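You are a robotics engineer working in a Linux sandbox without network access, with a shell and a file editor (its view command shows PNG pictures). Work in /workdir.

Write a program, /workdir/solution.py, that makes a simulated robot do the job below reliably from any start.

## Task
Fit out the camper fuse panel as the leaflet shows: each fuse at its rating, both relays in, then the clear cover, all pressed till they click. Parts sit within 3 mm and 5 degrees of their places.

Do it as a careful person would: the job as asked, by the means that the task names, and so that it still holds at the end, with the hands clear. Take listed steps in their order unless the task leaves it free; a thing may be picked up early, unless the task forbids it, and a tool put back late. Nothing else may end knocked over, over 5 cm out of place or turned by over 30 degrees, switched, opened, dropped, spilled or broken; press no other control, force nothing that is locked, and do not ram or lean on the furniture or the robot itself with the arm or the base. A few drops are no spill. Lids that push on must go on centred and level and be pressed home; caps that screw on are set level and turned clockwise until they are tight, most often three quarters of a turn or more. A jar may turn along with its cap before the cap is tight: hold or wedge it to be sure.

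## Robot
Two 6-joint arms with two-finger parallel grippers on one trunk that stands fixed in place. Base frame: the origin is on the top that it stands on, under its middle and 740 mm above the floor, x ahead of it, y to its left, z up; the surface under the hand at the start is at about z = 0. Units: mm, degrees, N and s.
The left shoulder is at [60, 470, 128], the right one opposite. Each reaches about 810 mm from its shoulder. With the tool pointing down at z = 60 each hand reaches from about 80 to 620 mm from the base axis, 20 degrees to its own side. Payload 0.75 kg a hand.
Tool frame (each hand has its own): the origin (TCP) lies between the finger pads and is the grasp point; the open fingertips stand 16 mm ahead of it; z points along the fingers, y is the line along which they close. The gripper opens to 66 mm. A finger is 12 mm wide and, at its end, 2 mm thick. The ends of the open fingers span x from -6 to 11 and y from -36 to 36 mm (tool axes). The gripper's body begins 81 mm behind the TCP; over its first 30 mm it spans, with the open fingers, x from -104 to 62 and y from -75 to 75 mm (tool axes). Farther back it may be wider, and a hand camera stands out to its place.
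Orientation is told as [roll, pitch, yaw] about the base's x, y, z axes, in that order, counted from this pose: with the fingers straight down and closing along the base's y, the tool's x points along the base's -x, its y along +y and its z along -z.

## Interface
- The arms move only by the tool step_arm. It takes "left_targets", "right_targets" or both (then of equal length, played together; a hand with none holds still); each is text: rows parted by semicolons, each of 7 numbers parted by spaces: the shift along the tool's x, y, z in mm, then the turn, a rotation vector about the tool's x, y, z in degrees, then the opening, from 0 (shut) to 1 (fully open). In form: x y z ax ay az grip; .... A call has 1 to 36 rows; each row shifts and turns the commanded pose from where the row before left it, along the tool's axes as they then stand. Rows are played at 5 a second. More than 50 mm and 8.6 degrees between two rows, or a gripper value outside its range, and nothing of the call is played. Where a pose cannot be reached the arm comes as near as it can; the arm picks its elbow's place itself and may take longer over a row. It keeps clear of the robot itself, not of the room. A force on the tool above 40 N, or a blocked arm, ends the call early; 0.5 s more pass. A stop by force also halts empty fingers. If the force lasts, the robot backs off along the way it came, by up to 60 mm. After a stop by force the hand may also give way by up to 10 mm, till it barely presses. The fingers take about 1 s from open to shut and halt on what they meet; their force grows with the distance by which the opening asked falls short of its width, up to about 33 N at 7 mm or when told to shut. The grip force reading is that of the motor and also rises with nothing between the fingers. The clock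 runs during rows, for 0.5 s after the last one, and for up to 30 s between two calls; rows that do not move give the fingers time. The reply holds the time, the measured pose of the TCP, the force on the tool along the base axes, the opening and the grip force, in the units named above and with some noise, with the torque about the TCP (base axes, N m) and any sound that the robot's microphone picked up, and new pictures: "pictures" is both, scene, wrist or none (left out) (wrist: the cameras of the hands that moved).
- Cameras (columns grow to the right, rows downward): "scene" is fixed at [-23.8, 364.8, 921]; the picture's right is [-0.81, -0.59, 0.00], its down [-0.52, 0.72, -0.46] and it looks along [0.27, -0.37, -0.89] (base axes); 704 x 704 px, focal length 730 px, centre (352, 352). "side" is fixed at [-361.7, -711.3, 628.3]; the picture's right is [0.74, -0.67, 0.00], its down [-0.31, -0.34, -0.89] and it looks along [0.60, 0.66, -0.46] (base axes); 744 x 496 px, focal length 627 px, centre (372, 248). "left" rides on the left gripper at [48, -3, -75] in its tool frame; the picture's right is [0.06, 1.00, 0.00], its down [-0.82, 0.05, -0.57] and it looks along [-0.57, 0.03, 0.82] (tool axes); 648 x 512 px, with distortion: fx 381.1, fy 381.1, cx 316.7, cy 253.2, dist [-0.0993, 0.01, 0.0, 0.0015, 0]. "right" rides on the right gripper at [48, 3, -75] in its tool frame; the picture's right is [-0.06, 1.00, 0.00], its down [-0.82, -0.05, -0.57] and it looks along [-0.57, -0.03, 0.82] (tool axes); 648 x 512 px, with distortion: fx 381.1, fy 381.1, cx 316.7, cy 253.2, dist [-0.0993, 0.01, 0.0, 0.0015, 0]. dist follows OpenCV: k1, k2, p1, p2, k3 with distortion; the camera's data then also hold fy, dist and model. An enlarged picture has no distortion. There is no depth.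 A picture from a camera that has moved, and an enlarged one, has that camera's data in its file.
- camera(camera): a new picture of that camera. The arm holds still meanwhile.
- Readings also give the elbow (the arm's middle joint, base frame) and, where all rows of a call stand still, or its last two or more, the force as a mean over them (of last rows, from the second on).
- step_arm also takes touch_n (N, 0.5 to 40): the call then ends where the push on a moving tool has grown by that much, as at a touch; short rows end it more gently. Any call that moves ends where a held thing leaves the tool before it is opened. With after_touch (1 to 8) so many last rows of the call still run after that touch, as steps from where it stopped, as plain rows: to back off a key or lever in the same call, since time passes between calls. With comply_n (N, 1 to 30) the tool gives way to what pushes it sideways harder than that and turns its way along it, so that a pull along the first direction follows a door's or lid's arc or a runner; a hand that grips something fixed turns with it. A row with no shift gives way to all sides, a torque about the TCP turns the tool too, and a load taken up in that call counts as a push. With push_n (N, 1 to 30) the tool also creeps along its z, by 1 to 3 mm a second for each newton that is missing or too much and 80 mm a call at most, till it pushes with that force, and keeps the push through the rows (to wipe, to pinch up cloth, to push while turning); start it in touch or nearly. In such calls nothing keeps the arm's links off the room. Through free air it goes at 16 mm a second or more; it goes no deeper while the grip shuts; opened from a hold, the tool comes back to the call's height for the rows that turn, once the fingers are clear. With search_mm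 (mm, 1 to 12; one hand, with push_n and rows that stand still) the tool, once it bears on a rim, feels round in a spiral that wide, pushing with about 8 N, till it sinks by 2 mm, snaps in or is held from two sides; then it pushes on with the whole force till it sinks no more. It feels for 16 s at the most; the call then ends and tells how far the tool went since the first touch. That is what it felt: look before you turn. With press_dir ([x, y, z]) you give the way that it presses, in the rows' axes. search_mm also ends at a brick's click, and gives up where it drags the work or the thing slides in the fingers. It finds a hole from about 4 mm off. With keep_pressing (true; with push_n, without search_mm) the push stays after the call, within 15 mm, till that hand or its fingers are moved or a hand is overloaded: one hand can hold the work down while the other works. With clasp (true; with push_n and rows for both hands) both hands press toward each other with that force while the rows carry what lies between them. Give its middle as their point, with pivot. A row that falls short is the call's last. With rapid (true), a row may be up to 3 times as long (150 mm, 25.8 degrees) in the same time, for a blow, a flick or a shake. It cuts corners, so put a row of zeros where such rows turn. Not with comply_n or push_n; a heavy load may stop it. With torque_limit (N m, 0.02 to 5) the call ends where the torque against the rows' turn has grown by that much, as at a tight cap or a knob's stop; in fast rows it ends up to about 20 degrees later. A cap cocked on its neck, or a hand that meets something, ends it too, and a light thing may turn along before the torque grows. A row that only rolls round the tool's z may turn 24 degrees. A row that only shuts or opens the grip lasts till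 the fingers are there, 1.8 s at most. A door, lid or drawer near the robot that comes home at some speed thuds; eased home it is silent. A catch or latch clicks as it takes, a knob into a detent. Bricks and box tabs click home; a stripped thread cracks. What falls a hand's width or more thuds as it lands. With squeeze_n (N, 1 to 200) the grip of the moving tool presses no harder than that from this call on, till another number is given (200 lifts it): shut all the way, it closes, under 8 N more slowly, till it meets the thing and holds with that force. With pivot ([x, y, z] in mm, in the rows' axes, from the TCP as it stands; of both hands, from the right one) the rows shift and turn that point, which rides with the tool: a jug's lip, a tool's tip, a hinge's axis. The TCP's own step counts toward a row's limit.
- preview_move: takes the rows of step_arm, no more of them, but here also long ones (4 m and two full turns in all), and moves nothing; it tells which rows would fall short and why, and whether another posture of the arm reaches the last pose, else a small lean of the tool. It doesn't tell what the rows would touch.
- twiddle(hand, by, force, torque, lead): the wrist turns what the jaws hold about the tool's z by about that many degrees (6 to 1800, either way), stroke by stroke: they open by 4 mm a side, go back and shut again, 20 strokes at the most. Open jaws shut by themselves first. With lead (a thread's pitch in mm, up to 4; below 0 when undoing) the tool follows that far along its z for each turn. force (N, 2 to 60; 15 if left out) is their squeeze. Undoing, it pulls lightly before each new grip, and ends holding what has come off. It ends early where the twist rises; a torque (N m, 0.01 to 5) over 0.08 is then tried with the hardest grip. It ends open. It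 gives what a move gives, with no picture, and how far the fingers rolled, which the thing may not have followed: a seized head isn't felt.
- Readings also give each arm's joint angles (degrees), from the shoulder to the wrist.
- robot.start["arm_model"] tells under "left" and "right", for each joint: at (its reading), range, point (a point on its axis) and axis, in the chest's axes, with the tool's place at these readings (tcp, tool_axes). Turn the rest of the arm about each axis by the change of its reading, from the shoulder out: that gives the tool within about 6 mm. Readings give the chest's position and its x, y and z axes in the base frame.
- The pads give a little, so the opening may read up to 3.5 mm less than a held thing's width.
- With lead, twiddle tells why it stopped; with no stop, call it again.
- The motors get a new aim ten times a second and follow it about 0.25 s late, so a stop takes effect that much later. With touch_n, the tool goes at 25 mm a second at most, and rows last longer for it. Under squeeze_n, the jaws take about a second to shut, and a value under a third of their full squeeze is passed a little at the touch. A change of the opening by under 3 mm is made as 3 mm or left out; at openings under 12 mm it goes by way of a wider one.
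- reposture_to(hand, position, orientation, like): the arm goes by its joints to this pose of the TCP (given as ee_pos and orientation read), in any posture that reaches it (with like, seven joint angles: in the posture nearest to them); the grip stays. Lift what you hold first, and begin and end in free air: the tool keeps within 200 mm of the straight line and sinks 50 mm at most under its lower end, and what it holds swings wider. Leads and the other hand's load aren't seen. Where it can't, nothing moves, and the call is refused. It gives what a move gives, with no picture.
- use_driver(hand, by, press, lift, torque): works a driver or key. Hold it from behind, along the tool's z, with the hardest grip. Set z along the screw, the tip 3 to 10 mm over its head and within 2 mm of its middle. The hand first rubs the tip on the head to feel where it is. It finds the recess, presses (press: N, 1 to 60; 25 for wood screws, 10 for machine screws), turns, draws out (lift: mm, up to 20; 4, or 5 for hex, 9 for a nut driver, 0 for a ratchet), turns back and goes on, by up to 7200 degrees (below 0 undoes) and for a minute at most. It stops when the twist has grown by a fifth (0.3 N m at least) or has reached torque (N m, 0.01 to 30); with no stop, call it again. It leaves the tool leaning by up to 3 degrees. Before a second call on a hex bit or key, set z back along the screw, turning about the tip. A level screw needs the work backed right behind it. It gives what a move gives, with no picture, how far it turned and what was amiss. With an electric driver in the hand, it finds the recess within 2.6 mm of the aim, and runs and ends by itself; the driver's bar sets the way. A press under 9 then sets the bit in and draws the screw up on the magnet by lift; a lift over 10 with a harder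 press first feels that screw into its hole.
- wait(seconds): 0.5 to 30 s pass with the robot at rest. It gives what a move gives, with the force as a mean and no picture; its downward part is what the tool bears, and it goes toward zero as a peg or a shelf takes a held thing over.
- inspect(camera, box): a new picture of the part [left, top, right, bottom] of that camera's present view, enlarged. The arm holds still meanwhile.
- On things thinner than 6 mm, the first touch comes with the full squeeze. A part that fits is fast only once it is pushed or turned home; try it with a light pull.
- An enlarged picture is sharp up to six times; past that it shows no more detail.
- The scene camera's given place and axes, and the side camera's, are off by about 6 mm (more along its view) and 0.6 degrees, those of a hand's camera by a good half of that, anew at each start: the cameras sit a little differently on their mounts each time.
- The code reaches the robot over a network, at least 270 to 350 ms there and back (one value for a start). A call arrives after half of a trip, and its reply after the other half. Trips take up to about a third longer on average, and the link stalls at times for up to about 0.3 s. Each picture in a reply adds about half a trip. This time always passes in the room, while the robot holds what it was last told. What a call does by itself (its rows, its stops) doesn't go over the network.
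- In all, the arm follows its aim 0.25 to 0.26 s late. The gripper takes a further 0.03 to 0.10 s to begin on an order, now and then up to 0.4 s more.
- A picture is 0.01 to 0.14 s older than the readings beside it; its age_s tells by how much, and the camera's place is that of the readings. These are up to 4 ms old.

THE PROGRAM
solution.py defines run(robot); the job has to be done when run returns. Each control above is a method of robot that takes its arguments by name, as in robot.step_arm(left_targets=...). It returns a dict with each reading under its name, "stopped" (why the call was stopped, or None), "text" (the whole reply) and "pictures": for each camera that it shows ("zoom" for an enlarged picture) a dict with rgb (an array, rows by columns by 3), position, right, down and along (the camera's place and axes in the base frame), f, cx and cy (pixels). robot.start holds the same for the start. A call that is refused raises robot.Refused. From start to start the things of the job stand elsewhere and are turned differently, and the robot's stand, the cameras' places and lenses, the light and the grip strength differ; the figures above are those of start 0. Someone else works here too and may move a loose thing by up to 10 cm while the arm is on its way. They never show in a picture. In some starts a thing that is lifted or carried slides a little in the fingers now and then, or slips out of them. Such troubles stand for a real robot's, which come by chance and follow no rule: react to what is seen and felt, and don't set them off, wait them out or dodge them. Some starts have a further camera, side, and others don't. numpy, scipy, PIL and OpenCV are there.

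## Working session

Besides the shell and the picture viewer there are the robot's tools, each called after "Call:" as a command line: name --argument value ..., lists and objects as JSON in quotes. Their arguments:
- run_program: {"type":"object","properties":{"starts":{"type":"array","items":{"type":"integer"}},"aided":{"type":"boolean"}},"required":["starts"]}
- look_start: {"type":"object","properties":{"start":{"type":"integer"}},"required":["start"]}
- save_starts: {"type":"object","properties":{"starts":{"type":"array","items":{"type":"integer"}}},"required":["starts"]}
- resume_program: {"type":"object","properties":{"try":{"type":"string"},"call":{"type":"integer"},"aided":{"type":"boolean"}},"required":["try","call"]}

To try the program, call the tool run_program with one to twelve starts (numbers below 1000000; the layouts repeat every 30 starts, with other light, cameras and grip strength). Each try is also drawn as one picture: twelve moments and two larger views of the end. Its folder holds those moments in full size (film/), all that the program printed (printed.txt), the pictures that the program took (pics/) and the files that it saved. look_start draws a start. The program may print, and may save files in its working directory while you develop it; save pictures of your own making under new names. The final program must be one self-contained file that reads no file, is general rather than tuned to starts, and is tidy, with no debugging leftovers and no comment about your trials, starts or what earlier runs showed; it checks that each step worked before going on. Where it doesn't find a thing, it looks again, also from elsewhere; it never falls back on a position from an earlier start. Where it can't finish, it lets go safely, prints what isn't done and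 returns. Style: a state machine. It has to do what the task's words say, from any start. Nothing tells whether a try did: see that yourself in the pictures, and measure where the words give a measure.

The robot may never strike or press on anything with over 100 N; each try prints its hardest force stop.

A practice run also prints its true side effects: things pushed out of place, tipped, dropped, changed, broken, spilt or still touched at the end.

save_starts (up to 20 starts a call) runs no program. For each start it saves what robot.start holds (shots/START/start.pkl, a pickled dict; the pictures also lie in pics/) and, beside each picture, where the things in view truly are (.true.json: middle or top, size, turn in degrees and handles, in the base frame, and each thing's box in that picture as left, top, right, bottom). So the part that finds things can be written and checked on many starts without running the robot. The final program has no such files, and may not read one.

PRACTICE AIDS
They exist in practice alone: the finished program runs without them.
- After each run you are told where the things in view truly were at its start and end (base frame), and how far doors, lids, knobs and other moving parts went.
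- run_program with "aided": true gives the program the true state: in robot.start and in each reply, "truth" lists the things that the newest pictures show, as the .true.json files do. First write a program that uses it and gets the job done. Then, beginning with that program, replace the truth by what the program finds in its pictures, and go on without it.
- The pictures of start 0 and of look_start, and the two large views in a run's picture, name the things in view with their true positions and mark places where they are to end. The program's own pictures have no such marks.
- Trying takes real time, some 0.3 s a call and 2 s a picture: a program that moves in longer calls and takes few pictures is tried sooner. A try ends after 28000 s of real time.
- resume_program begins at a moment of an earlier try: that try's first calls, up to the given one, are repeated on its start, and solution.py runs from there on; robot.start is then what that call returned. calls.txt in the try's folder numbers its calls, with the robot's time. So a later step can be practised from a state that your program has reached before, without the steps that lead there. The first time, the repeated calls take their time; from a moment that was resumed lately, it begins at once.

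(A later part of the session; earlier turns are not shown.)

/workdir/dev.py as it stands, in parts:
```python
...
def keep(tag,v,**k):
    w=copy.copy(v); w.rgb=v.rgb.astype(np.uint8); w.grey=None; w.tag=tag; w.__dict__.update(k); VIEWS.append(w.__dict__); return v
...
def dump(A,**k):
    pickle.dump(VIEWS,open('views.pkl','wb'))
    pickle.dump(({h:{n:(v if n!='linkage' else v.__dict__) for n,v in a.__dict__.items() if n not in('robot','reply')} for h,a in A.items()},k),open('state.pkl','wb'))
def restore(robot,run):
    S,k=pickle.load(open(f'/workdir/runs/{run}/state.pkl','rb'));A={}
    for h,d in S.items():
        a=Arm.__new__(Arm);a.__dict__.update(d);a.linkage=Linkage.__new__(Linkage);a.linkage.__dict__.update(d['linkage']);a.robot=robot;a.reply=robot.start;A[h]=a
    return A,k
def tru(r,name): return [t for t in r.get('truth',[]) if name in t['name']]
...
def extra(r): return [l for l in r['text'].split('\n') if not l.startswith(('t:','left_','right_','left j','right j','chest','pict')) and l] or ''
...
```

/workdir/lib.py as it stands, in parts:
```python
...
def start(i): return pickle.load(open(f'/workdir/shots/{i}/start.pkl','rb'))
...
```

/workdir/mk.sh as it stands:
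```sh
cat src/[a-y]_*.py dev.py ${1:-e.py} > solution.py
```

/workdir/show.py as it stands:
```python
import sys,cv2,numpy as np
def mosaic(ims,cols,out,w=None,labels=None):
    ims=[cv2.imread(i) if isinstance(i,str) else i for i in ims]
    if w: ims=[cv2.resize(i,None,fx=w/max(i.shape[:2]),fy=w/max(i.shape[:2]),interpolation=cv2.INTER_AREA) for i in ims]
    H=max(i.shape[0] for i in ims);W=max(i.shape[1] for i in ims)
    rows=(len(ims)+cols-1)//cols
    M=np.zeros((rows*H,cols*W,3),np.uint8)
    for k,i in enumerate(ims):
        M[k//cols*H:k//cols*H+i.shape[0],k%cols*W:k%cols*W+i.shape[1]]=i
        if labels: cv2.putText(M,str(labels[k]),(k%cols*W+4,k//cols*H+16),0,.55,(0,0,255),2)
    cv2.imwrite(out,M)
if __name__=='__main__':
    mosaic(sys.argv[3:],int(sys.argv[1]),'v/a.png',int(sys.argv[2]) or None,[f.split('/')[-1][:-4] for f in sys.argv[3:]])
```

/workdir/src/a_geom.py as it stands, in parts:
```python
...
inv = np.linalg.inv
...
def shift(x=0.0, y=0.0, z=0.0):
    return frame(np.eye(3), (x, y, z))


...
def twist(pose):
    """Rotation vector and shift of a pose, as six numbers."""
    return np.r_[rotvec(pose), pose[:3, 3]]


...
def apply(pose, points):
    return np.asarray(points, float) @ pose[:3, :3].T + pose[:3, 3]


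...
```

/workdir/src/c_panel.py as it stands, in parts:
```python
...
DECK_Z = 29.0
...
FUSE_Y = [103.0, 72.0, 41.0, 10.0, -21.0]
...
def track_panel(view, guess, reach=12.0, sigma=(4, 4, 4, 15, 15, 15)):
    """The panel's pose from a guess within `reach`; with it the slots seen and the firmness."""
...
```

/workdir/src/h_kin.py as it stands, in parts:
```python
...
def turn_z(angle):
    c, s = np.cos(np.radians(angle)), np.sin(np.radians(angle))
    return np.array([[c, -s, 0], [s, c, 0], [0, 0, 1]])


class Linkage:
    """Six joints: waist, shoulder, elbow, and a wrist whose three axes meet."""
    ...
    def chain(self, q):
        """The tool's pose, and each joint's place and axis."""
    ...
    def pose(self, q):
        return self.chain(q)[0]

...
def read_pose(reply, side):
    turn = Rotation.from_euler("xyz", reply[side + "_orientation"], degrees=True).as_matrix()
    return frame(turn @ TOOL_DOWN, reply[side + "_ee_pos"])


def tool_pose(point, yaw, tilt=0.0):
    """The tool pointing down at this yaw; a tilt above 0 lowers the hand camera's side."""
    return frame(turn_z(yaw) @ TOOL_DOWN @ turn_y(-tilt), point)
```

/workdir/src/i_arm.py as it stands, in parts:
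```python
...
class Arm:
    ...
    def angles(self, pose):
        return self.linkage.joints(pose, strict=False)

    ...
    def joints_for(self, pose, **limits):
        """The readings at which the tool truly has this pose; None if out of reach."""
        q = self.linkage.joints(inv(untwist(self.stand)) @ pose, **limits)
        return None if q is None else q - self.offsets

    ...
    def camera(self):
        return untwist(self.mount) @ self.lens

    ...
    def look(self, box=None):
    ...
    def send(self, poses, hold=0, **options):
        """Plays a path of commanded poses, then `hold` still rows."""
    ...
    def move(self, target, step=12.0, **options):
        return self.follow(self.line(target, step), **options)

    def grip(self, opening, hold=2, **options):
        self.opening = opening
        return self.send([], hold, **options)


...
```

```bash
cd /workdir; tail -3 runs/012_start15/calls.txt; cat > e.py <<'EOF'
LOG=[]
KQ=np.array([5,5,5,1.3,1.4,.6])
def run(robot):
    A,k=restore(robot,'012_start15'); a=A['left']; panel=k['panel']
    a.command=read_pose(robot.start,'left'); a.send([shift(z=10)@a.command],2)
    print('cmd?',twist(inv(a.command)@read_pose(a.reply,'left')))
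    a.reply=robot.reposture_to(hand='left',position=[float(x) for x in a.reply['left_ee_pos']],orientation=[float(x) for x in a.reply['left_orientation']]); print(a.reply['text'])
    a.command=read_pose(a.reply,'left')
    a.send([],2)
    v=a.look(); P=track_panel(v,panel,4,(1,1,1,3,3,3))[0]
    S=P@shift(-.3,FUSE_Y[0]-.2,DECK_Z)
    a.grip(0,6)
    def tip(): return apply(inv(S)@a.pose,[4.9,0,16])
    def log(tag):
        P,pl,ax=a.linkage.chain(a.q); tau=-(np.cross(ax,P[:3,3]-pl)@a.force/1000+ax@np.array(a.reply['left_moment']))
        LOG.append((a.q,a.angles(a.command),a.force,a.reply['left_moment'])); print(tag,tip(),a.force,'tau',tau,'lag',a.angles(a.command)-a.q,a.reply['stopped'] or '',extra(a.reply))
    T=S@tool_pose([0,0,21.4+5.7],-90)@shift(-4.9,0,-16)
    a.move(shift(z=15)@T); log('pre'); a.move(shift(z=3)@T,step=3); log('pre'); a.move(T,step=3); log('at')
    keep('pr',a.look(),side='left')
    lead=a.angles(a.command)-a.q; q0=a.joints_for(T)
    Pq,pl,ax=a.linkage.chain(q0); unit=np.cross(ax,Pq[:3,3]-pl)@np.array([0,0,-1.])/1000/KQ; print(unit)
    for F in (3,6,9,12,15,18,21,24,27,30,30,33,36,30,24,18,12,6,0,0):
        z=min(0,tip()[2]-27.1); q=a.joints_for(shift(z=z)@T)
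        a.send([a.linkage.pose(q+lead+F*unit)],3); log(f'F{F}')
        if a.reply['stopped']: break
    a.move(shift(z=30)@a.pose); log('up'); keep('pr',a.look(),side='left')
    print(tru(robot.camera(camera='scene'),'green'))
    pickle.dump((LOG,a.linkage.__dict__),open('log.pkl','wb'))
    dump(A,**k)
EOF
sh mk.sh
```

```text
76 137.0 s step_arm
77 137.3 s camera
78 137.8 s camera
```

Call:
resume_program --try "012_start15" --call 76 --aided true

```text
start 15: the program ran to its end; ended at 184 s after 32 calls; force stops 0; side effects: none; picture: runs/013_start15/film.png
truly, at the start (base frame, mm): blue blade fuse middle [199.0, 241.0, 24.0], turned -93.0 degrees; yellow blade fuse middle [196.0, 202.0, 24.0], turned -93.0 degrees; orange blade fuse middle [192.0, 122.0, 24.0], turned -93.0 degrees; green blade fuse middle [190.0, 82.0, 24.0], turned -93.0 degrees; red blade fuse middle [188.0, 42.0, 24.0], turned -93.0 degrees; cube relay middle [155.0, -101.0, 14.0], turned 162.0 degrees; cube relay middle [276.0, 9.0, 14.0], turned -93.0 degrees; clear fuse cover middle [319.0, -329.0, 20.0], turned 3.0 degrees; leaflet middle [506.0, -26.0, 133.0], turned -84.0 degrees; relay holder middle [225.0, -125.0, 10.0], turned -90.0 degrees; purple blade fuse middle [194.0, 162.0, 24.0], turned -93.0 degrees; fuse holder middle [193.0, 142.0, 10.0], turned -93.0 degrees
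truly, at the end (base frame, mm): blue blade fuse middle [199.0, 242.0, 24.0], turned -92.0 degrees; yellow blade fuse middle [197.0, 202.0, 24.0], turned -92.0 degrees; orange blade fuse middle [194.0, 122.0, 24.0], turned -92.0 degrees; green blade fuse middle [349.0, 53.0, 39.0], turned -90.0 degrees; red blade fuse middle [191.0, 42.0, 24.0], turned -92.0 degrees; cube relay middle [155.0, -101.0, 14.0], turned 162.0 degrees; cube relay middle [276.0, 9.0, 14.0], turned -93.0 degrees; clear fuse cover middle [319.0, -329.0, 20.0], turned 3.0 degrees; leaflet middle [506.0, -26.0, 133.0], turned -84.0 degrees; fuse holder middle [195.0, 142.0, 10.0], turned -92.0 degrees; purple blade fuse middle [196.0, 162.0, 24.0], turned -92.0 degrees; relay holder middle [225.0, -125.0, 10.0], turned -90.0 degrees; safety goggles middle [620.0, -550.0, 37.0], turned -76.0 degrees
2.6   6.2] tau [ 0.69  3.77  5.99  0.17  3.03 -0.  ] lag [ 0.2  -0.92  0.01  0.21  0.34  0.05]  
F12 [-0.99 -0.14 26.46] [  9.3 -12.4   9.1] tau [0.35 5.22 6.69 0.04 2.92 0.06] lag [ 0.24 -0.56  0.07  0.03  0.44  0.14]  
F15 [-1.08 -0.01 26.38] [ 3.5 -4.1  5.3] tau [0.28 3.09 3.14 0.02 1.21 0.05] lag [ 0.21 -0.28  0.3   0.06  0.35 -0.  ]  
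F18 [-1.28  0.39 26.29] [ 4.9 -5.3  7.8] tau [0.54 4.33 4.25 0.13 1.46 0.03] lag [0.22 0.12 0.31 0.03 0.44 0.01]  
F21 [-1.48  0.4  26.19] [  8.6 -12.   13.7] tau [ 0.19  7.51  7.86 -0.    2.79  0.03] lag [ 0.2   0.45  0.45  0.    0.47 -0.01]  
F24 [-1.72  0.41 26.13] [ 6.9 -8.2 14.4] tau [0.54 7.87 7.16 0.03 2.19 0.06] lag [ 0.12  0.78  0.61  0.12  0.46 -0.13]  
F27 [-2.18  0.21 25.85] [ 5.2 -7.2 14.9] tau [ 0.14  8.17  6.97 -0.13  1.98  0.03] lag [ 0.03  1.14  0.65  0.18  0.62 -0.25]  
F30 [-2.7   0.25 25.66] [ 5.7 -9.  18.9] tau [-0.16 10.25  8.59 -0.23  2.3   0.04] lag [-0.01  1.41  0.91  0.12  0.46 -0.27]  
F30 [-2.7   0.35 25.66] [  7.9 -12.2  20.3] tau [-0.16 10.89  9.78 -0.24  2.8   0.05] lag [ 0.    1.44  0.9   0.12  0.44 -0.27]  
F33 [-2.79  0.15 25.76] [ 5.6 -8.  21.2] tau [ 0.08 11.27  8.92 -0.12  2.04  0.03] lag [-0.02  1.73  1.13  0.09  0.42 -0.29]  
F36 [-2.8   0.15 25.66] [ 5.  -7.5 22.5] tau [-0.02 11.9   9.11 -0.13  1.91  0.02] lag [-0.02  2.02  1.28  0.06  0.47 -0.29]  
F30 [-2.79  0.15 25.76] [ 6.2 -8.7 18.9] tau [ 0.11  9.98  8.32 -0.14  2.03  0.05] lag [-0.02  1.42  0.95  0.12  0.41 -0.29]  
F24 [-2.81  0.22 25.84] [ 3.8 -6.3 11.7] tau [-0.23  6.32  5.45 -0.11  1.51  0.06] lag [ 0.01  0.88  0.45  0.12  0.52 -0.24]  
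F18 [-2.81  0.22 25.94] [ 5.7 -8.5  8.8] tau [-0.05  4.87  5.26 -0.09  1.94  0.05] lag [ 0.01  0.27  0.1   0.18  0.49 -0.24]  
F12 [-5.14  1.81 26.07] [-4.   4.6  0.2] tau [-0.4  -0.17 -1.55 -0.06 -1.16  0.  ] lag [ 0.01 -0.31 -0.31 -0.05 -0.17 -0.27]  
F6 [-4.76  1.37 26.14] [-2.   2.3 -0.6] tau [-0.19 -0.65 -1.19 -0.02 -0.79 -0.02] lag [ 0.04 -0.99 -0.58 -0.05 -0.14 -0.22]  
F0 [-4.31  0.59 27.01] [ 2.2 -2.3 -0.9] tau [ 0.28 -0.58  0.31  0.06  0.34 -0.01] lag [ 0.01 -1.53 -0.91  0.08  0.   -0.28]  
F0 [-4.2   0.39 27.51] [ 1.7 -3.3 -1.5] tau [-0.21 -0.8   0.33 -0.15  0.5  -0.02] lag [ 0.   -1.59 -0.87  0.08  0.03 -0.29]  
up [-6.49  3.82 54.21] [-1.5  0.8 -5.7] tau [-0.38 -2.62 -1.8  -0.11 -0.03 -0.01] lag [ 0.01 -1.96 -1.28  0.07  0.43 -0.17]  
[{'name': 'green blade fuse', 'centre': [349.0, 53.0, 39.0], 'size': [8.0, 29.0, 34.0], 'yaw': -90.0, 'tilt': 4, 'foot_top_z': [20.0, 57.0]}]
```

```bash
cd /workdir; head -32 runs/013_start15/printed.txt | cut -c1-200; python3 show.py 3 600 $(ls runs/013_start15/pics/*.png | tail -4 | head -3) 
```

```text
cmd? [ 0.01  0.    0.1  -0.7   0.57  0.27]
t: 139.5
left_ee_pos: [350.2, 37.6, 107.6]
left_orientation: [-0.9, -6.0, -87.2]
left_force: [-0.1, -1.0, 3.4]
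left_moment: [0.0, 0.02, 0.02]
left_grip_width: 45.8
left_grasp_force: 0.1
left_joint angles: [54.6, 31.7, 0.0, 67.1, 4.1, 76.7, -33.4]
left_elbow: [181.1, 300.0, 352.0]
right_ee_pos: [251.4, -419.3, 261.9]
right_orientation: [-4.3, -0.6, 17.7]
right_force: [0.5, 0.2, 0.3]
right_moment: [0.02, -0.05, 0.01]
right_grip_width: 65.9
right_grasp_force: 0.0
right_joint angles: [19.2, -30.5, 0.0, 112.0, -4.3, 98.1, 0.8]
right_elbow: [-35.0, -503.0, 417.1]
chest position: [0.1, -0.0, 127.8]
chest axes: [[1.0, 0.0, 0.0], [0.0, 1.0, 0.0], [0.0, 0.0, 1.0]]
pre [-1.79  5.58 36.41] [ 1.8 -1.9  4.1] tau [ 0.19  2.03  1.74 -0.06  0.37  0.02] lag [-0.13  0.22 -0.34  0.01  0.27  0.03]  
pre [ 0.8   0.43 26.13] [ 1.9 -1.1  8.9] tau [ 0.53  4.24  2.76  0.07  0.03 -0.07] lag [ 0.28 -0.22 -0.01 -0.08 -0.44  0.09]  
at [ 0.88 -0.25 26.32] [  9.8 -11.6   1.8] tau [ 0.86  1.38  4.3   0.11  2.7  -0.04] lag [ 0.33 -2.2   0.09  0.19 -0.34  0.08]  
[ 0.    0.1   0.06 -0.01  0.   -0.  ]
F3 [-0.56 -0.49 26.61] [ 10.6 -14.    2.4] tau [ 0.5   1.85  5.18  0.07  3.23 -0.01] lag [ 0.21 -1.7  -0.01  0.24 -0.    0.06]  
F6 [-0.64 -0.42 26.6 ] [  9.5 -12.5   5.4] tau [0.45 3.31 5.61 0.05 2.9  0.  ] lag [ 0.19 -1.28 -0.09  0.24  0.29  0.04]  
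F9 [-0.74 -0.22 26.6 ] [ 10.1 -12.6   6.2] tau [ 0.69  3.77  5.99  0.17  3.03 -0.  ] lag [ 0.2  -0.92  0.01  0.21  0.34  0.05]  
F12 [-0.99 -0.14 26.46] [  9.3 -12.4   9.1] tau [0.35 5.22 6.69 0.04 2.92 0.06] lag [ 0.24 -0.56  0.07  0.03  0.44  0.14]  
F15 [-1.08 -0.01 26.38] [ 3.5 -4.1  5.3] tau [0.28 3.09 3.14 0.02 1.21 0.05] lag [ 0.21 -0.28  0.3   0.06  0.35 -0.  ]  
F18 [-1.28  0.39 26.29] [ 4.9 -5.3  7.8] tau [0.54 4.33 4.25 0.13 1.46 0.03] lag [0.22 0.12 0.31 0.03 0.44 0.01]  
F21 [-1.48  0.4  26.19] [  8.6 -12.   13.7] tau [ 0.19  7.51  7.86 -0.    2.79  0.03] lag [ 0.2   0.45  0.45  0.    0.47 -0.01]  
F24 [-1.72  0.41 26.13] [ 6.9 -8.2 14.4] tau [0.54 7.87 7.16 0.03 2.19 0.06] lag [ 0.12  0.78  0.61  0.12  0.46 -0.13]  
```

View /workdir/v/a.png

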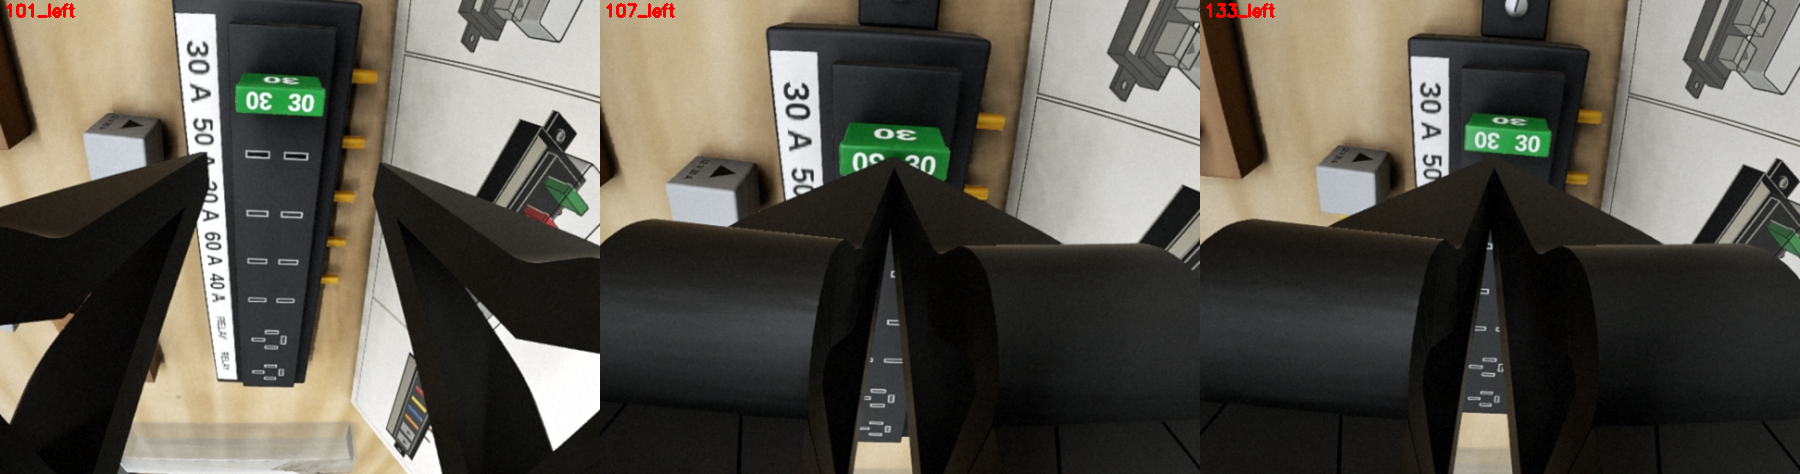

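```bash
cd /workdir; cat > t10.py <<'EOF'
from lib import *
LOG=[]
for r in ('012','013'):
    l,d=pickle.load(open(f'runs/{r}_start15/log.pkl','rb')); LOG+=l
L=Linkage.__new__(Linkage);L.__dict__.update(d)
E=np.array([qc-q for q,qc,F,M in LOG]);W=np.array([np.r_[F,M] for q,qc,F,M in LOG])
q=LOG[5][0];P,pl,ax=L.chain(q); Rr=turn_z(-q[0]); W=np.c_[W[:,:3]@Rr,W[:,3:]@Rr]
X=np.c_[E,np.ones(len(E))]
c=np.linalg.lstsq(X,W,rcond=None)[0]; print(c); print((X@c-W).std(0))
for e,w,p in zip(E,W,X@c): print(e,w,p-w)
print(np.cross(ax,P[:3,3]-pl)@Rr)
EOF
python3 t10.py
```

```text
[[ 2.7   2.82 10.92 -0.29  0.21  0.02]
 [-3.99  0.16  6.06 -0.05  0.04 -0.04]
 [10.43 -0.24  2.38  0.17  0.02  0.03]
 [-8.43  0.81 -6.81 -0.4  -0.12 -0.14]
 [ 6.62 -0.01 -3.27  0.05 -0.34 -0.  ]
 [ 4.25  1.38  1.35  0.06  0.15 -0.14]
 [ 4.98  0.06  9.05  0.09  0.21 -0.04]]
[3.64 0.48 2.56 0.05 0.12 0.03]
[ 0.11 -2.   -0.46  0.21  0.25  0.13] [-1.69  1.08 -6.1  -0.06 -0.29  0.01] [10.56 -0.56  1.07  0.06  0.35 -0.03]
[-0.32  0.02  0.96  0.49 -0.79  0.02] [ 0.4  -0.65  3.8   0.05  0.32 -0.05] [ 4.44  0.01  3.51  0.07  0.06 -0.03]
[-0.3   0.01  0.88  0.58 -0.63 -0.09] [ 3.07 -0.34  3.4   0.06  0.25 -0.05] [ 0.86 -0.32  2.46  0.01  0.05 -0.03]
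[-0.22  0.02  0.95  0.49 -0.77 -0.1 ] [ 3.17  0.32  4.6   0.03  0.3  -0.07] [ 1.44 -0.85  3.41  0.05  0.08  0.01]
[-0.26  0.13  0.97  0.41 -0.95 -0.12] [ 4.56 -0.66 10.6   0.16  0.41 -0.04] [-0.89 -0.03 -1.06 -0.05  0.03 -0.01]
[-0.23  0.16  1.17  0.41 -1.17 -0.11] [ 0.86 -0.86  8.6   0.07  0.44 -0.03] [ 3.35  0.19  2.48  0.06  0.09 -0.02]
[-0.25  0.34  1.12  0.45 -1.17 -0.14] [ 2.91 -1.08  9.8   0.11  0.54 -0.03] [-0.42  0.41  1.87 -0.02 -0.01 -0.03]
[-0.25  0.47  1.04  0.45 -1.22 -0.15] [ 0.61 -1.04 10.8   0.08  0.52 -0.02] [ 0.22  0.41  1.58 -0.01  0.02 -0.04]
[-0.24  0.55  1.05  0.4  -1.23 -0.13] [ 0.69 -1.1  12.2   0.07  0.56 -0.06] [ 0.42  0.48  1.22  0.02 -0.01 -0.  ]
[-0.25  0.66  1.17  0.4  -1.45 -0.05] [-0.37 -1.21 13.3   0.09  0.62 -0.1 ] [1.02 0.67 1.77 0.01 0.02 0.03]
[-0.28  0.75  1.24  0.49 -1.57 -0.13] [-0.43 -0.43 16.6   0.11  0.73 -0.07] [-0.43 -0.23 -1.48 -0.04 -0.06 -0.01]
[-0.25  0.93  1.25  0.38 -1.59 -0.08] [-1.53 -1.12 18.9   0.11  0.76 -0.1 ] [ 1.07  0.53 -1.5  -0.01 -0.05  0.02]
[-0.28  1.09  1.33  0.42 -1.69 -0.13] [-1.71  0.36 19.6   0.12  0.83 -0.09] [ 0.21 -1.04 -1.31 -0.03 -0.1   0.01]
[-0.28  1.39  1.19  0.39 -1.63 -0.02] [ 1.21 -1.23 21.9   0.15  0.8  -0.18] [-4.27  0.75 -2.04 -0.08 -0.07  0.08]
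[-0.26  1.56  1.26  0.34 -1.79 -0.01] [-5.92 -0.22 22.3   0.09  0.84 -0.19] [ 2.37 -0.23 -0.16 -0.01 -0.03  0.09]
[-0.26  1.83  1.15  0.32 -1.73 -0.01] [-2.   -0.91 26.3   0.07  0.84 -0.11] [-3.17  0.52 -2.77 -0.01 -0.05 -0.01]
[-0.25  2.01  1.22  0.27 -1.89  0.01] [-3.69  1.02 27.7   0.08  0.92 -0.13] [-2.02 -1.38 -1.89 -0.   -0.05  0.02]
[-0.24  2.21  1.21  0.3  -1.94 -0.01] [-4.11 -0.27 30.6   0.1   0.92 -0.13] [-3.18 -0.03 -3.65 -0.05 -0.03  0.  ]
[-0.24  2.34  1.29  0.26 -2.06 -0.1 ] [-6.65 -1.42 30.9   0.1   0.93 -0.09] [-1.2   0.95 -2.38 -0.04 -0.   -0.02]
[-0.26  2.5   1.39  0.21 -2.23 -0.13] [-8.16 -0.95 30.9   0.1   0.88 -0.1 ] [-0.15  0.35 -0.59 -0.01  0.11 -0.  ]
[-0.29  2.68  1.35  0.25 -2.23 -0.28] [-8.83 -1.21 31.8   0.05  0.96 -0.05] [-1.64  0.39 -1.32  0.    0.01 -0.04]
[-0.26  2.74  1.38  0.15 -2.14 -0.31] [-8.23 -0.54 32.1   0.07  0.93 -0.07] [-0.74 -0.34 -0.5   0.02  0.02 -0.  ]
[-0.28  2.94  1.34  0.18 -2.16 -0.36] [-9.44 -0.17 32.2   0.08  0.94 -0.1 ] [-1.52 -0.75  0.08 -0.01  0.01  0.02]
[-0.32  3.06  1.32  0.13 -2.18 -0.38] [-11.46  -0.94  32.     0.07   0.96  -0.05] [ 0.04 -0.12  1.    0.02 -0.   -0.03]
[-0.3   3.09  1.23  0.07 -2.03 -0.33] [-12.98  -0.84  31.3    0.06   0.94  -0.06] [ 2.2  -0.14  1.79  0.04 -0.02 -0.02]
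[ 0.2   2.37  1.44  0.47 -0.92 -0.05] [-8.05  0.93 22.5  -0.17  0.47 -0.13] [ 8.9   0.03  6.15  0.11  0.15 -0.  ]
[-0.13  0.22 -0.34  0.01  0.27  0.03] [ 2.59  0.37  4.1  -0.07  0.16 -0.03] [-0.5  -0.52  3.13  0.14 -0.07 -0.03]
[ 0.28 -0.22 -0.01 -0.08 -0.44  0.09] [2.   0.91 8.9  0.03 0.42 0.04] [ 2.62 -0.03  3.99  0.    0.01 -0.06]
[ 0.33 -2.2   0.09  0.19 -0.34  0.08] [15.13  1.28  1.8  -0.06  0.33  0.02] [-3.07 -0.4  -2.34  0.09 -0.03  0.  ]
[ 0.21 -1.7  -0.01  0.24 -0.    0.06] [17.55  0.54  2.4   0.05  0.3  -0.01] [-7.13  0.11 -2.96 -0.04 -0.12  0.  ]
[ 0.19 -1.28 -0.09  0.24  0.29  0.04] [15.69  0.51  5.4   0.07  0.27 -0.02] [-5.9   0.16 -4.72 -0.07 -0.19 -0.01]
[ 0.2  -0.92  0.01  0.21  0.34  0.05] [16.12  0.94  6.2   0.12  0.24 -0.01] [-6.11 -0.25 -3.03 -0.11 -0.16 -0.02]
[ 0.24 -0.56  0.07  0.03  0.44  0.14] [15.49  0.41  9.1   0.12  0.24 -0.07] [-3.66  0.44 -2.15 -0.05 -0.14  0.04]
[ 0.21 -0.28  0.3   0.06  0.35 -0.  ] [ 5.37  0.48  5.3   0.   -0.1  -0.04] [6.19 0.11 3.53 0.08 0.22 0.02]
[0.22 0.12 0.31 0.03 0.44 0.01] [ 7.16  0.93  7.8   0.07  0.03 -0.03] [ 3.89 -0.27  3.53  0.01  0.09 -0.  ]
[ 0.2   0.45  0.45  0.    0.47 -0.01] [14.76  0.07 13.7   0.21  0.26 -0.04] [-3.26  0.51 -0.16 -0.1  -0.14  0.  ]
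[ 0.12  0.78  0.61  0.12  0.46 -0.13] [10.68  0.88 14.4   0.06  0.05 -0.06] [-0.59 -0.6  -0.38  0.03  0.04  0.02]
[ 0.03  1.14  0.65  0.18  0.62 -0.25] [ 8.88  0.07 14.9   0.05 -0.1  -0.02] [ 0.03 -0.11 -0.68  0.03  0.1  -0.03]
[-0.01  1.41  0.91  0.12  0.46 -0.27] [10.64 -0.56 18.9   0.14 -0.05 -0.03] [-0.94  0.32 -1.88  0.    0.12 -0.01]
[ 0.    1.44  0.9   0.12  0.44 -0.27] [14.52 -0.62 20.3   0.15  0.23 -0.06] [-5.1   0.41 -3.   -0.02 -0.15  0.02]
[-0.02  1.73  1.13  0.09  0.42 -0.29] [ 9.77 -0.06 21.2   0.18  0.06 -0.03] [ 0.84 -0.27 -1.62 -0.    0.04 -0.01]
[-0.02  2.02  1.28  0.06  0.47 -0.29] [ 9.01 -0.26 22.5   0.22  0.05 -0.02] [ 2.62 -0.09 -0.68 -0.02  0.05 -0.02]
[-0.02  1.42  0.95  0.12  0.41 -0.29] [10.68  0.02 18.9   0.1   0.23 -0.06] [-1.06 -0.34 -1.77  0.04 -0.15  0.02]
[ 0.01  0.88  0.45  0.12  0.52 -0.24] [ 7.34 -0.55 11.7   0.15  0.04 -0.06] [ 0.29  0.41  0.97 -0.07 -0.02  0.02]
[ 0.01  0.27  0.1   0.18  0.49 -0.24] [10.23 -0.27  8.8   0.09  0.16 -0.06] [-4.57  0.17 -1.   -0.06 -0.16  0.03]
[ 0.01 -0.31 -0.31 -0.05 -0.17 -0.27] [-6.07 -0.6   0.2   0.04 -0.05  0.  ] [7.26 0.29 6.84 0.01 0.27 0.01]
[ 0.04 -0.99 -0.58 -0.05 -0.14 -0.22] [-3.03 -0.3  -0.6   0.02  0.18  0.01] [4.52 0.11 3.23 0.   0.01 0.01]
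[ 0.01 -1.53 -0.91  0.08  0.   -0.28] [ 3.15  0.46 -0.9  -0.03  0.28 -0.01] [-3.33 -0.73 -2.29 -0.01 -0.2   0.03]
[ 0.   -1.59 -0.87  0.08  0.03 -0.29] [ 3.68 -0.52 -1.5  -0.06  0.23  0.  ] [-3.07  0.21 -2.14  0.02 -0.15  0.03]
[ 0.01 -1.96 -1.28  0.07  0.43 -0.17] [-1.52 -0.76 -5.7  -0.04 -0.29  0.03] [ 2.55  0.66 -2.17 -0.03  0.22 -0.02]
[[ -13.03 -513.38    0.  ]
 [ -62.7    -0.   -513.38]
 [-278.25   -0.   -296.4 ]
 [   3.43 -190.25   12.57]
 [-199.55   -4.05   -6.8 ]
 [   0.     -0.      0.  ]]
```

```bash
cd /workdir; cat > e.py <<'EOF'
LOG=[]
KQ=np.array([2,4.6,4,1.3,1.0,.3])
def run(robot):
    A,k=restore(robot,'012_start15'); a=A['left']; panel=k['panel']
    a.send([shift(z=10)@a.command],2)
    v=a.look(); P=track_panel(v,panel,4,(1,1,1,3,3,3))[0]
    S=P@shift(-.3,FUSE_Y[0]-.2,DECK_Z)
    a.grip(0,6); print([k for k in a.reply])
    def tip(): return apply(inv(S)@a.pose,[4.9,0,16])
    def log(tag):
        LOG.append((a.q,a.angles(a.command),a.force,a.reply['left_moment'])); print(tag,tip(),a.force,a.reply['left_moment'],'lag',a.angles(a.command)-a.q,a.reply['stopped'] or '',extra(a.reply))
    T=S@tool_pose([0,0,21.4+5.1],-90)@shift(-4.9,0,-16)
    a.move(shift(z=22)@T); log('pre'); a.move(shift(z=12)@T,step=3); log('pre')
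    while tip()[2]>28:
        e=-tip()[:2]; lead=a.angles(a.command)-a.q
        a.send([shift(*(.7*e),-2.5)@a.command],1); log('down')
    q0=a.joints_for(T)
    Pq,pl,ax=a.linkage.chain(q0); unit=np.cross(ax,Pq[:3,3]-pl)@np.array([0,0,-1.])/1000/KQ; print(unit)
    for F in (4,8,12,16,20,23,26,29,32,35,38,41,44,47):
        z=min(0,tip()[2]-26.5); q=a.joints_for(shift(z=z)@T)
        a.send([a.linkage.pose(q+lead+F*unit)],3); log(f'F{F}')
        if a.reply['stopped']: break
    for F in (30,20,10,0):
        if a.reply['stopped']: break
        a.send([a.linkage.pose(q+lead+F*unit)],3); log(f'F{F}')
    a.move(shift(z=30)@a.pose); log('up'); keep('pr',a.look(),side='left')
    print(tru(robot.camera(camera='scene'),'green'))
    pickle.dump((LOG,a.linkage.__dict__),open('log.pkl','wb'))
    dump(A,**k)
EOF
sh mk.sh
```

```text
(no output)
```

Call:
resume_program --try "012_start15" --call 76 --aided true

```text
start 15: the program ran to its end; ended at 167 s after 21 calls; force stops 1, the hardest at 40 N; side effects: none; picture: runs/014_start15/film.png
truly, at the start (base frame, mm): blue blade fuse middle [199.0, 241.0, 24.0], turned -93.0 degrees; yellow blade fuse middle [196.0, 202.0, 24.0], turned -93.0 degrees; orange blade fuse middle [192.0, 122.0, 24.0], turned -93.0 degrees; green blade fuse middle [190.0, 82.0, 24.0], turned -93.0 degrees; red blade fuse middle [188.0, 42.0, 24.0], turned -93.0 degrees; cube relay middle [155.0, -101.0, 14.0], turned 162.0 degrees; cube relay middle [276.0, 9.0, 14.0], turned -93.0 degrees; clear fuse cover middle [319.0, -329.0, 20.0], turned 3.0 degrees; leaflet middle [506.0, -26.0, 133.0], turned -84.0 degrees; relay holder middle [225.0, -125.0, 10.0], turned -90.0 degrees; purple blade fuse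 middle [194.0, 162.0, 24.0], turned -93.0 degrees; fuse holder middle [193.0, 142.0, 10.0], turned -93.0 degrees
truly, at the end (base frame, mm): blue blade fuse middle [199.0, 242.0, 24.0], turned -92.0 degrees; yellow blade fuse middle [197.0, 202.0, 24.0], turned -92.0 degrees; orange blade fuse middle [194.0, 122.0, 24.0], turned -92.0 degrees; green blade fuse middle [350.0, 53.0, 34.0], turned -90.0 degrees; red blade fuse middle [191.0, 42.0, 24.0], turned -92.0 degrees; cube relay middle [155.0, -101.0, 14.0], turned 162.0 degrees; cube relay middle [276.0, 9.0, 14.0], turned -93.0 degrees; clear fuse cover middle [319.0, -329.0, 20.0], turned 3.0 degrees; leaflet middle [506.0, -26.0, 133.0], turned -84.0 degrees; fuse holder middle [195.0, 142.0, 10.0], turned -92.0 degrees; purple blade fuse middle [196.0, 162.0, 24.0], turned -92.0 degrees; relay holder middle [225.0, -125.0, 10.0], turned -90.0 degrees; safety goggles middle [620.0, -550.0, 37.0], turned -76.0 degrees
ght_force', 'right_mean force', 'right_moment', 'right_grip_width', 'right_grasp_force', 'right_joint angles', 'right_elbow', "left joints allow a turn about the tool's z of", 'chest position', 'chest axes', 'truth', 'pictures']
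pre [-0.47  1.01 49.06] [ 1.4 -1.3  2.9] [-0.22, -0.11, -0.03] lag [-0.35  0.31  0.75  0.22  0.03 -0.1 ]  
pre [ 0.77 -1.12 38.56] [ 1.9 -2.7  4.5] [0.27, 0.12, -0.02] lag [-0.26 -0.07  1.38  0.32 -0.97 -0.2 ]  
down [ 0.01  0.46 33.91] [ 2.4 -2.9  4.2] [0.26, 0.17, -0.02] lag [-0.23 -0.18  1.15  0.34 -0.86 -0.17]  
down [-0.32  0.67 31.82] [ 2.  -3.   3.1] [0.22, 0.14, -0.02] lag [-0.23 -0.02  0.96  0.34 -0.82 -0.16]  
down [ 0.33  0.24 29.78] [ 0.1 -1.8  5.1] [0.28, 0.16, -0.07] lag [-0.16  0.03  0.97  0.29 -0.8  -0.18]  
down [ 0.32  0.11 27.77] [ 1.8 -2.4  4.2] [0.28, 0.13, -0.02] lag [-0.14  0.15  0.86  0.32 -0.67 -0.17]  
[ 0.    0.11  0.07 -0.01  0.01  0.  ]
F4 [-0.06  0.64 25.88] [ 5.7 -7.2 14.6] [0.45, 0.13, -0.03] lag [-0.17  0.53  1.04  0.37 -0.63 -0.4 ]  
F8 [-0.08  0.61 25.75] [ 4.9 -7.5 19. ] [0.55, 0.15, -0.03] lag [-0.15  1.07  1.28  0.27 -0.56 -0.35]  
F12 [-0.14  0.71 25.66] [ 1.6 -3.4 19. ] [0.24, 0.11, -0.04] lag [-0.18  1.58  1.47  0.32 -0.44 -0.3 ]  
F16 [-0.04  0.51 25.36] [-1.6 -0.6 19.6] [0.03, -0.16, 0.0] lag [-0.19  1.97  1.82  0.28 -0.42 -0.31]  
F20 [-1.57  0.95 22.73] [ 4.7 -8.7 23.4] [0.28, 0.09, -0.05] lag [-0.19  2.41  1.66 -0.03 -0.09 -0.3 ]  
F23 [-1.24  1.37 21.77] [ 3.  -5.  24.8] [0.27, 0.08, -0.05] lag [-0.19  2.85  2.04  0.08 -0.36 -0.34]  ['heard: snap']
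F26 [-0.48  0.58 20.85] [  7.6 -11.   32.7] [0.37, 0.04, -0.03] lag [-0.23  3.21  2.21  0.19  0.   -0.3 ]  
F29 [-0.48  0.68 20.85] [  5.6 -10.8  34.9] [0.39, -0.02, -0.08] lag [-0.23  3.62  2.5   0.16 -0.11 -0.29]  
F32 [ 1.48  0.77 21.48] [ 0.4 -1.6 -0.2] [-0.05, -0.1, -0.01] lag [0. 0. 0. 0. 0. 0.] stopped in row 2 (left hand): the force on the tool passed its limit at 40 N (the readings are from after the stop); the commanded pose is now the measured one ['stops so far: 1, the hardest at 40 N', 'stopped in row 2 (left hand): the force on the tool passed its limit at 40 N (the readings are from after the stop); the commanded pose is now the measured one']
up [-0.31  0.49 53.57] [-0.3  2.5 -6. ] [-0.25, -0.11, -0.01] lag [-0.23 -1.71 -0.45  0.11  0.05 -0.18]  ['stops so far: 1, the hardest at 40 N']
[{'name': 'green blade fuse', 'centre': [350.0, 53.0, 34.0], 'size': [8.0, 29.0, 34.0], 'yaw': -90.0, 'tilt': 0, 'foot_top_z': [17.0, 52.0]}]
```

```bash
cd /workdir; head -14 runs/014_start15/printed.txt | cut -c1-400
```

```text
['stopped', 'text', 't', 'left_ee_pos', 'left_orientation', 'left_force', 'left_mean force', 'left_moment', 'left_grip_width', 'left_grasp_force', 'left_joint angles', 'left_elbow', 'right_ee_pos', 'right_orientation', 'right_force', 'right_mean force', 'right_moment', 'right_grip_width', 'right_grasp_force', 'right_joint angles', 'right_elbow', "left joints allow a turn about the tool's z of", 'c
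pre [-0.47  1.01 49.06] [ 1.4 -1.3  2.9] [-0.22, -0.11, -0.03] lag [-0.35  0.31  0.75  0.22  0.03 -0.1 ]  
pre [ 0.77 -1.12 38.56] [ 1.9 -2.7  4.5] [0.27, 0.12, -0.02] lag [-0.26 -0.07  1.38  0.32 -0.97 -0.2 ]  
down [ 0.01  0.46 33.91] [ 2.4 -2.9  4.2] [0.26, 0.17, -0.02] lag [-0.23 -0.18  1.15  0.34 -0.86 -0.17]  
down [-0.32  0.67 31.82] [ 2.  -3.   3.1] [0.22, 0.14, -0.02] lag [-0.23 -0.02  0.96  0.34 -0.82 -0.16]  
down [ 0.33  0.24 29.78] [ 0.1 -1.8  5.1] [0.28, 0.16, -0.07] lag [-0.16  0.03  0.97  0.29 -0.8  -0.18]  
down [ 0.32  0.11 27.77] [ 1.8 -2.4  4.2] [0.28, 0.13, -0.02] lag [-0.14  0.15  0.86  0.32 -0.67 -0.17]  
[ 0.    0.11  0.07 -0.01  0.01  0.  ]
F4 [-0.06  0.64 25.88] [ 5.7 -7.2 14.6] [0.45, 0.13, -0.03] lag [-0.17  0.53  1.04  0.37 -0.63 -0.4 ]  
F8 [-0.08  0.61 25.75] [ 4.9 -7.5 19. ] [0.55, 0.15, -0.03] lag [-0.15  1.07  1.28  0.27 -0.56 -0.35]  
F12 [-0.14  0.71 25.66] [ 1.6 -3.4 19. ] [0.24, 0.11, -0.04] lag [-0.18  1.58  1.47  0.32 -0.44 -0.3 ]  
F16 [-0.04  0.51 25.36] [-1.6 -0.6 19.6] [0.03, -0.16, 0.0] lag [-0.19  1.97  1.82  0.28 -0.42 -0.31]  
F20 [-1.57  0.95 22.73] [ 4.7 -8.7 23.4] [0.28, 0.09, -0.05] lag [-0.19  2.41  1.66 -0.03 -0.09 -0.3 ]  
F23 [-1.24  1.37 21.77] [ 3.  -5.  24.8] [0.27, 0.08, -0.05] lag [-0.19  2.85  2.04  0.08 -0.36 -0.34]  ['heard: snap']
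```

```bash
cd /workdir; python3 - <<'EOF'
from lib import *
mosaic([start(i)['pictures']['scene']['rgb'][...,::-1] for i in range(30)],6,'v/a.png',330,list(range(30)))
EOF
```

```text
(no output)
```

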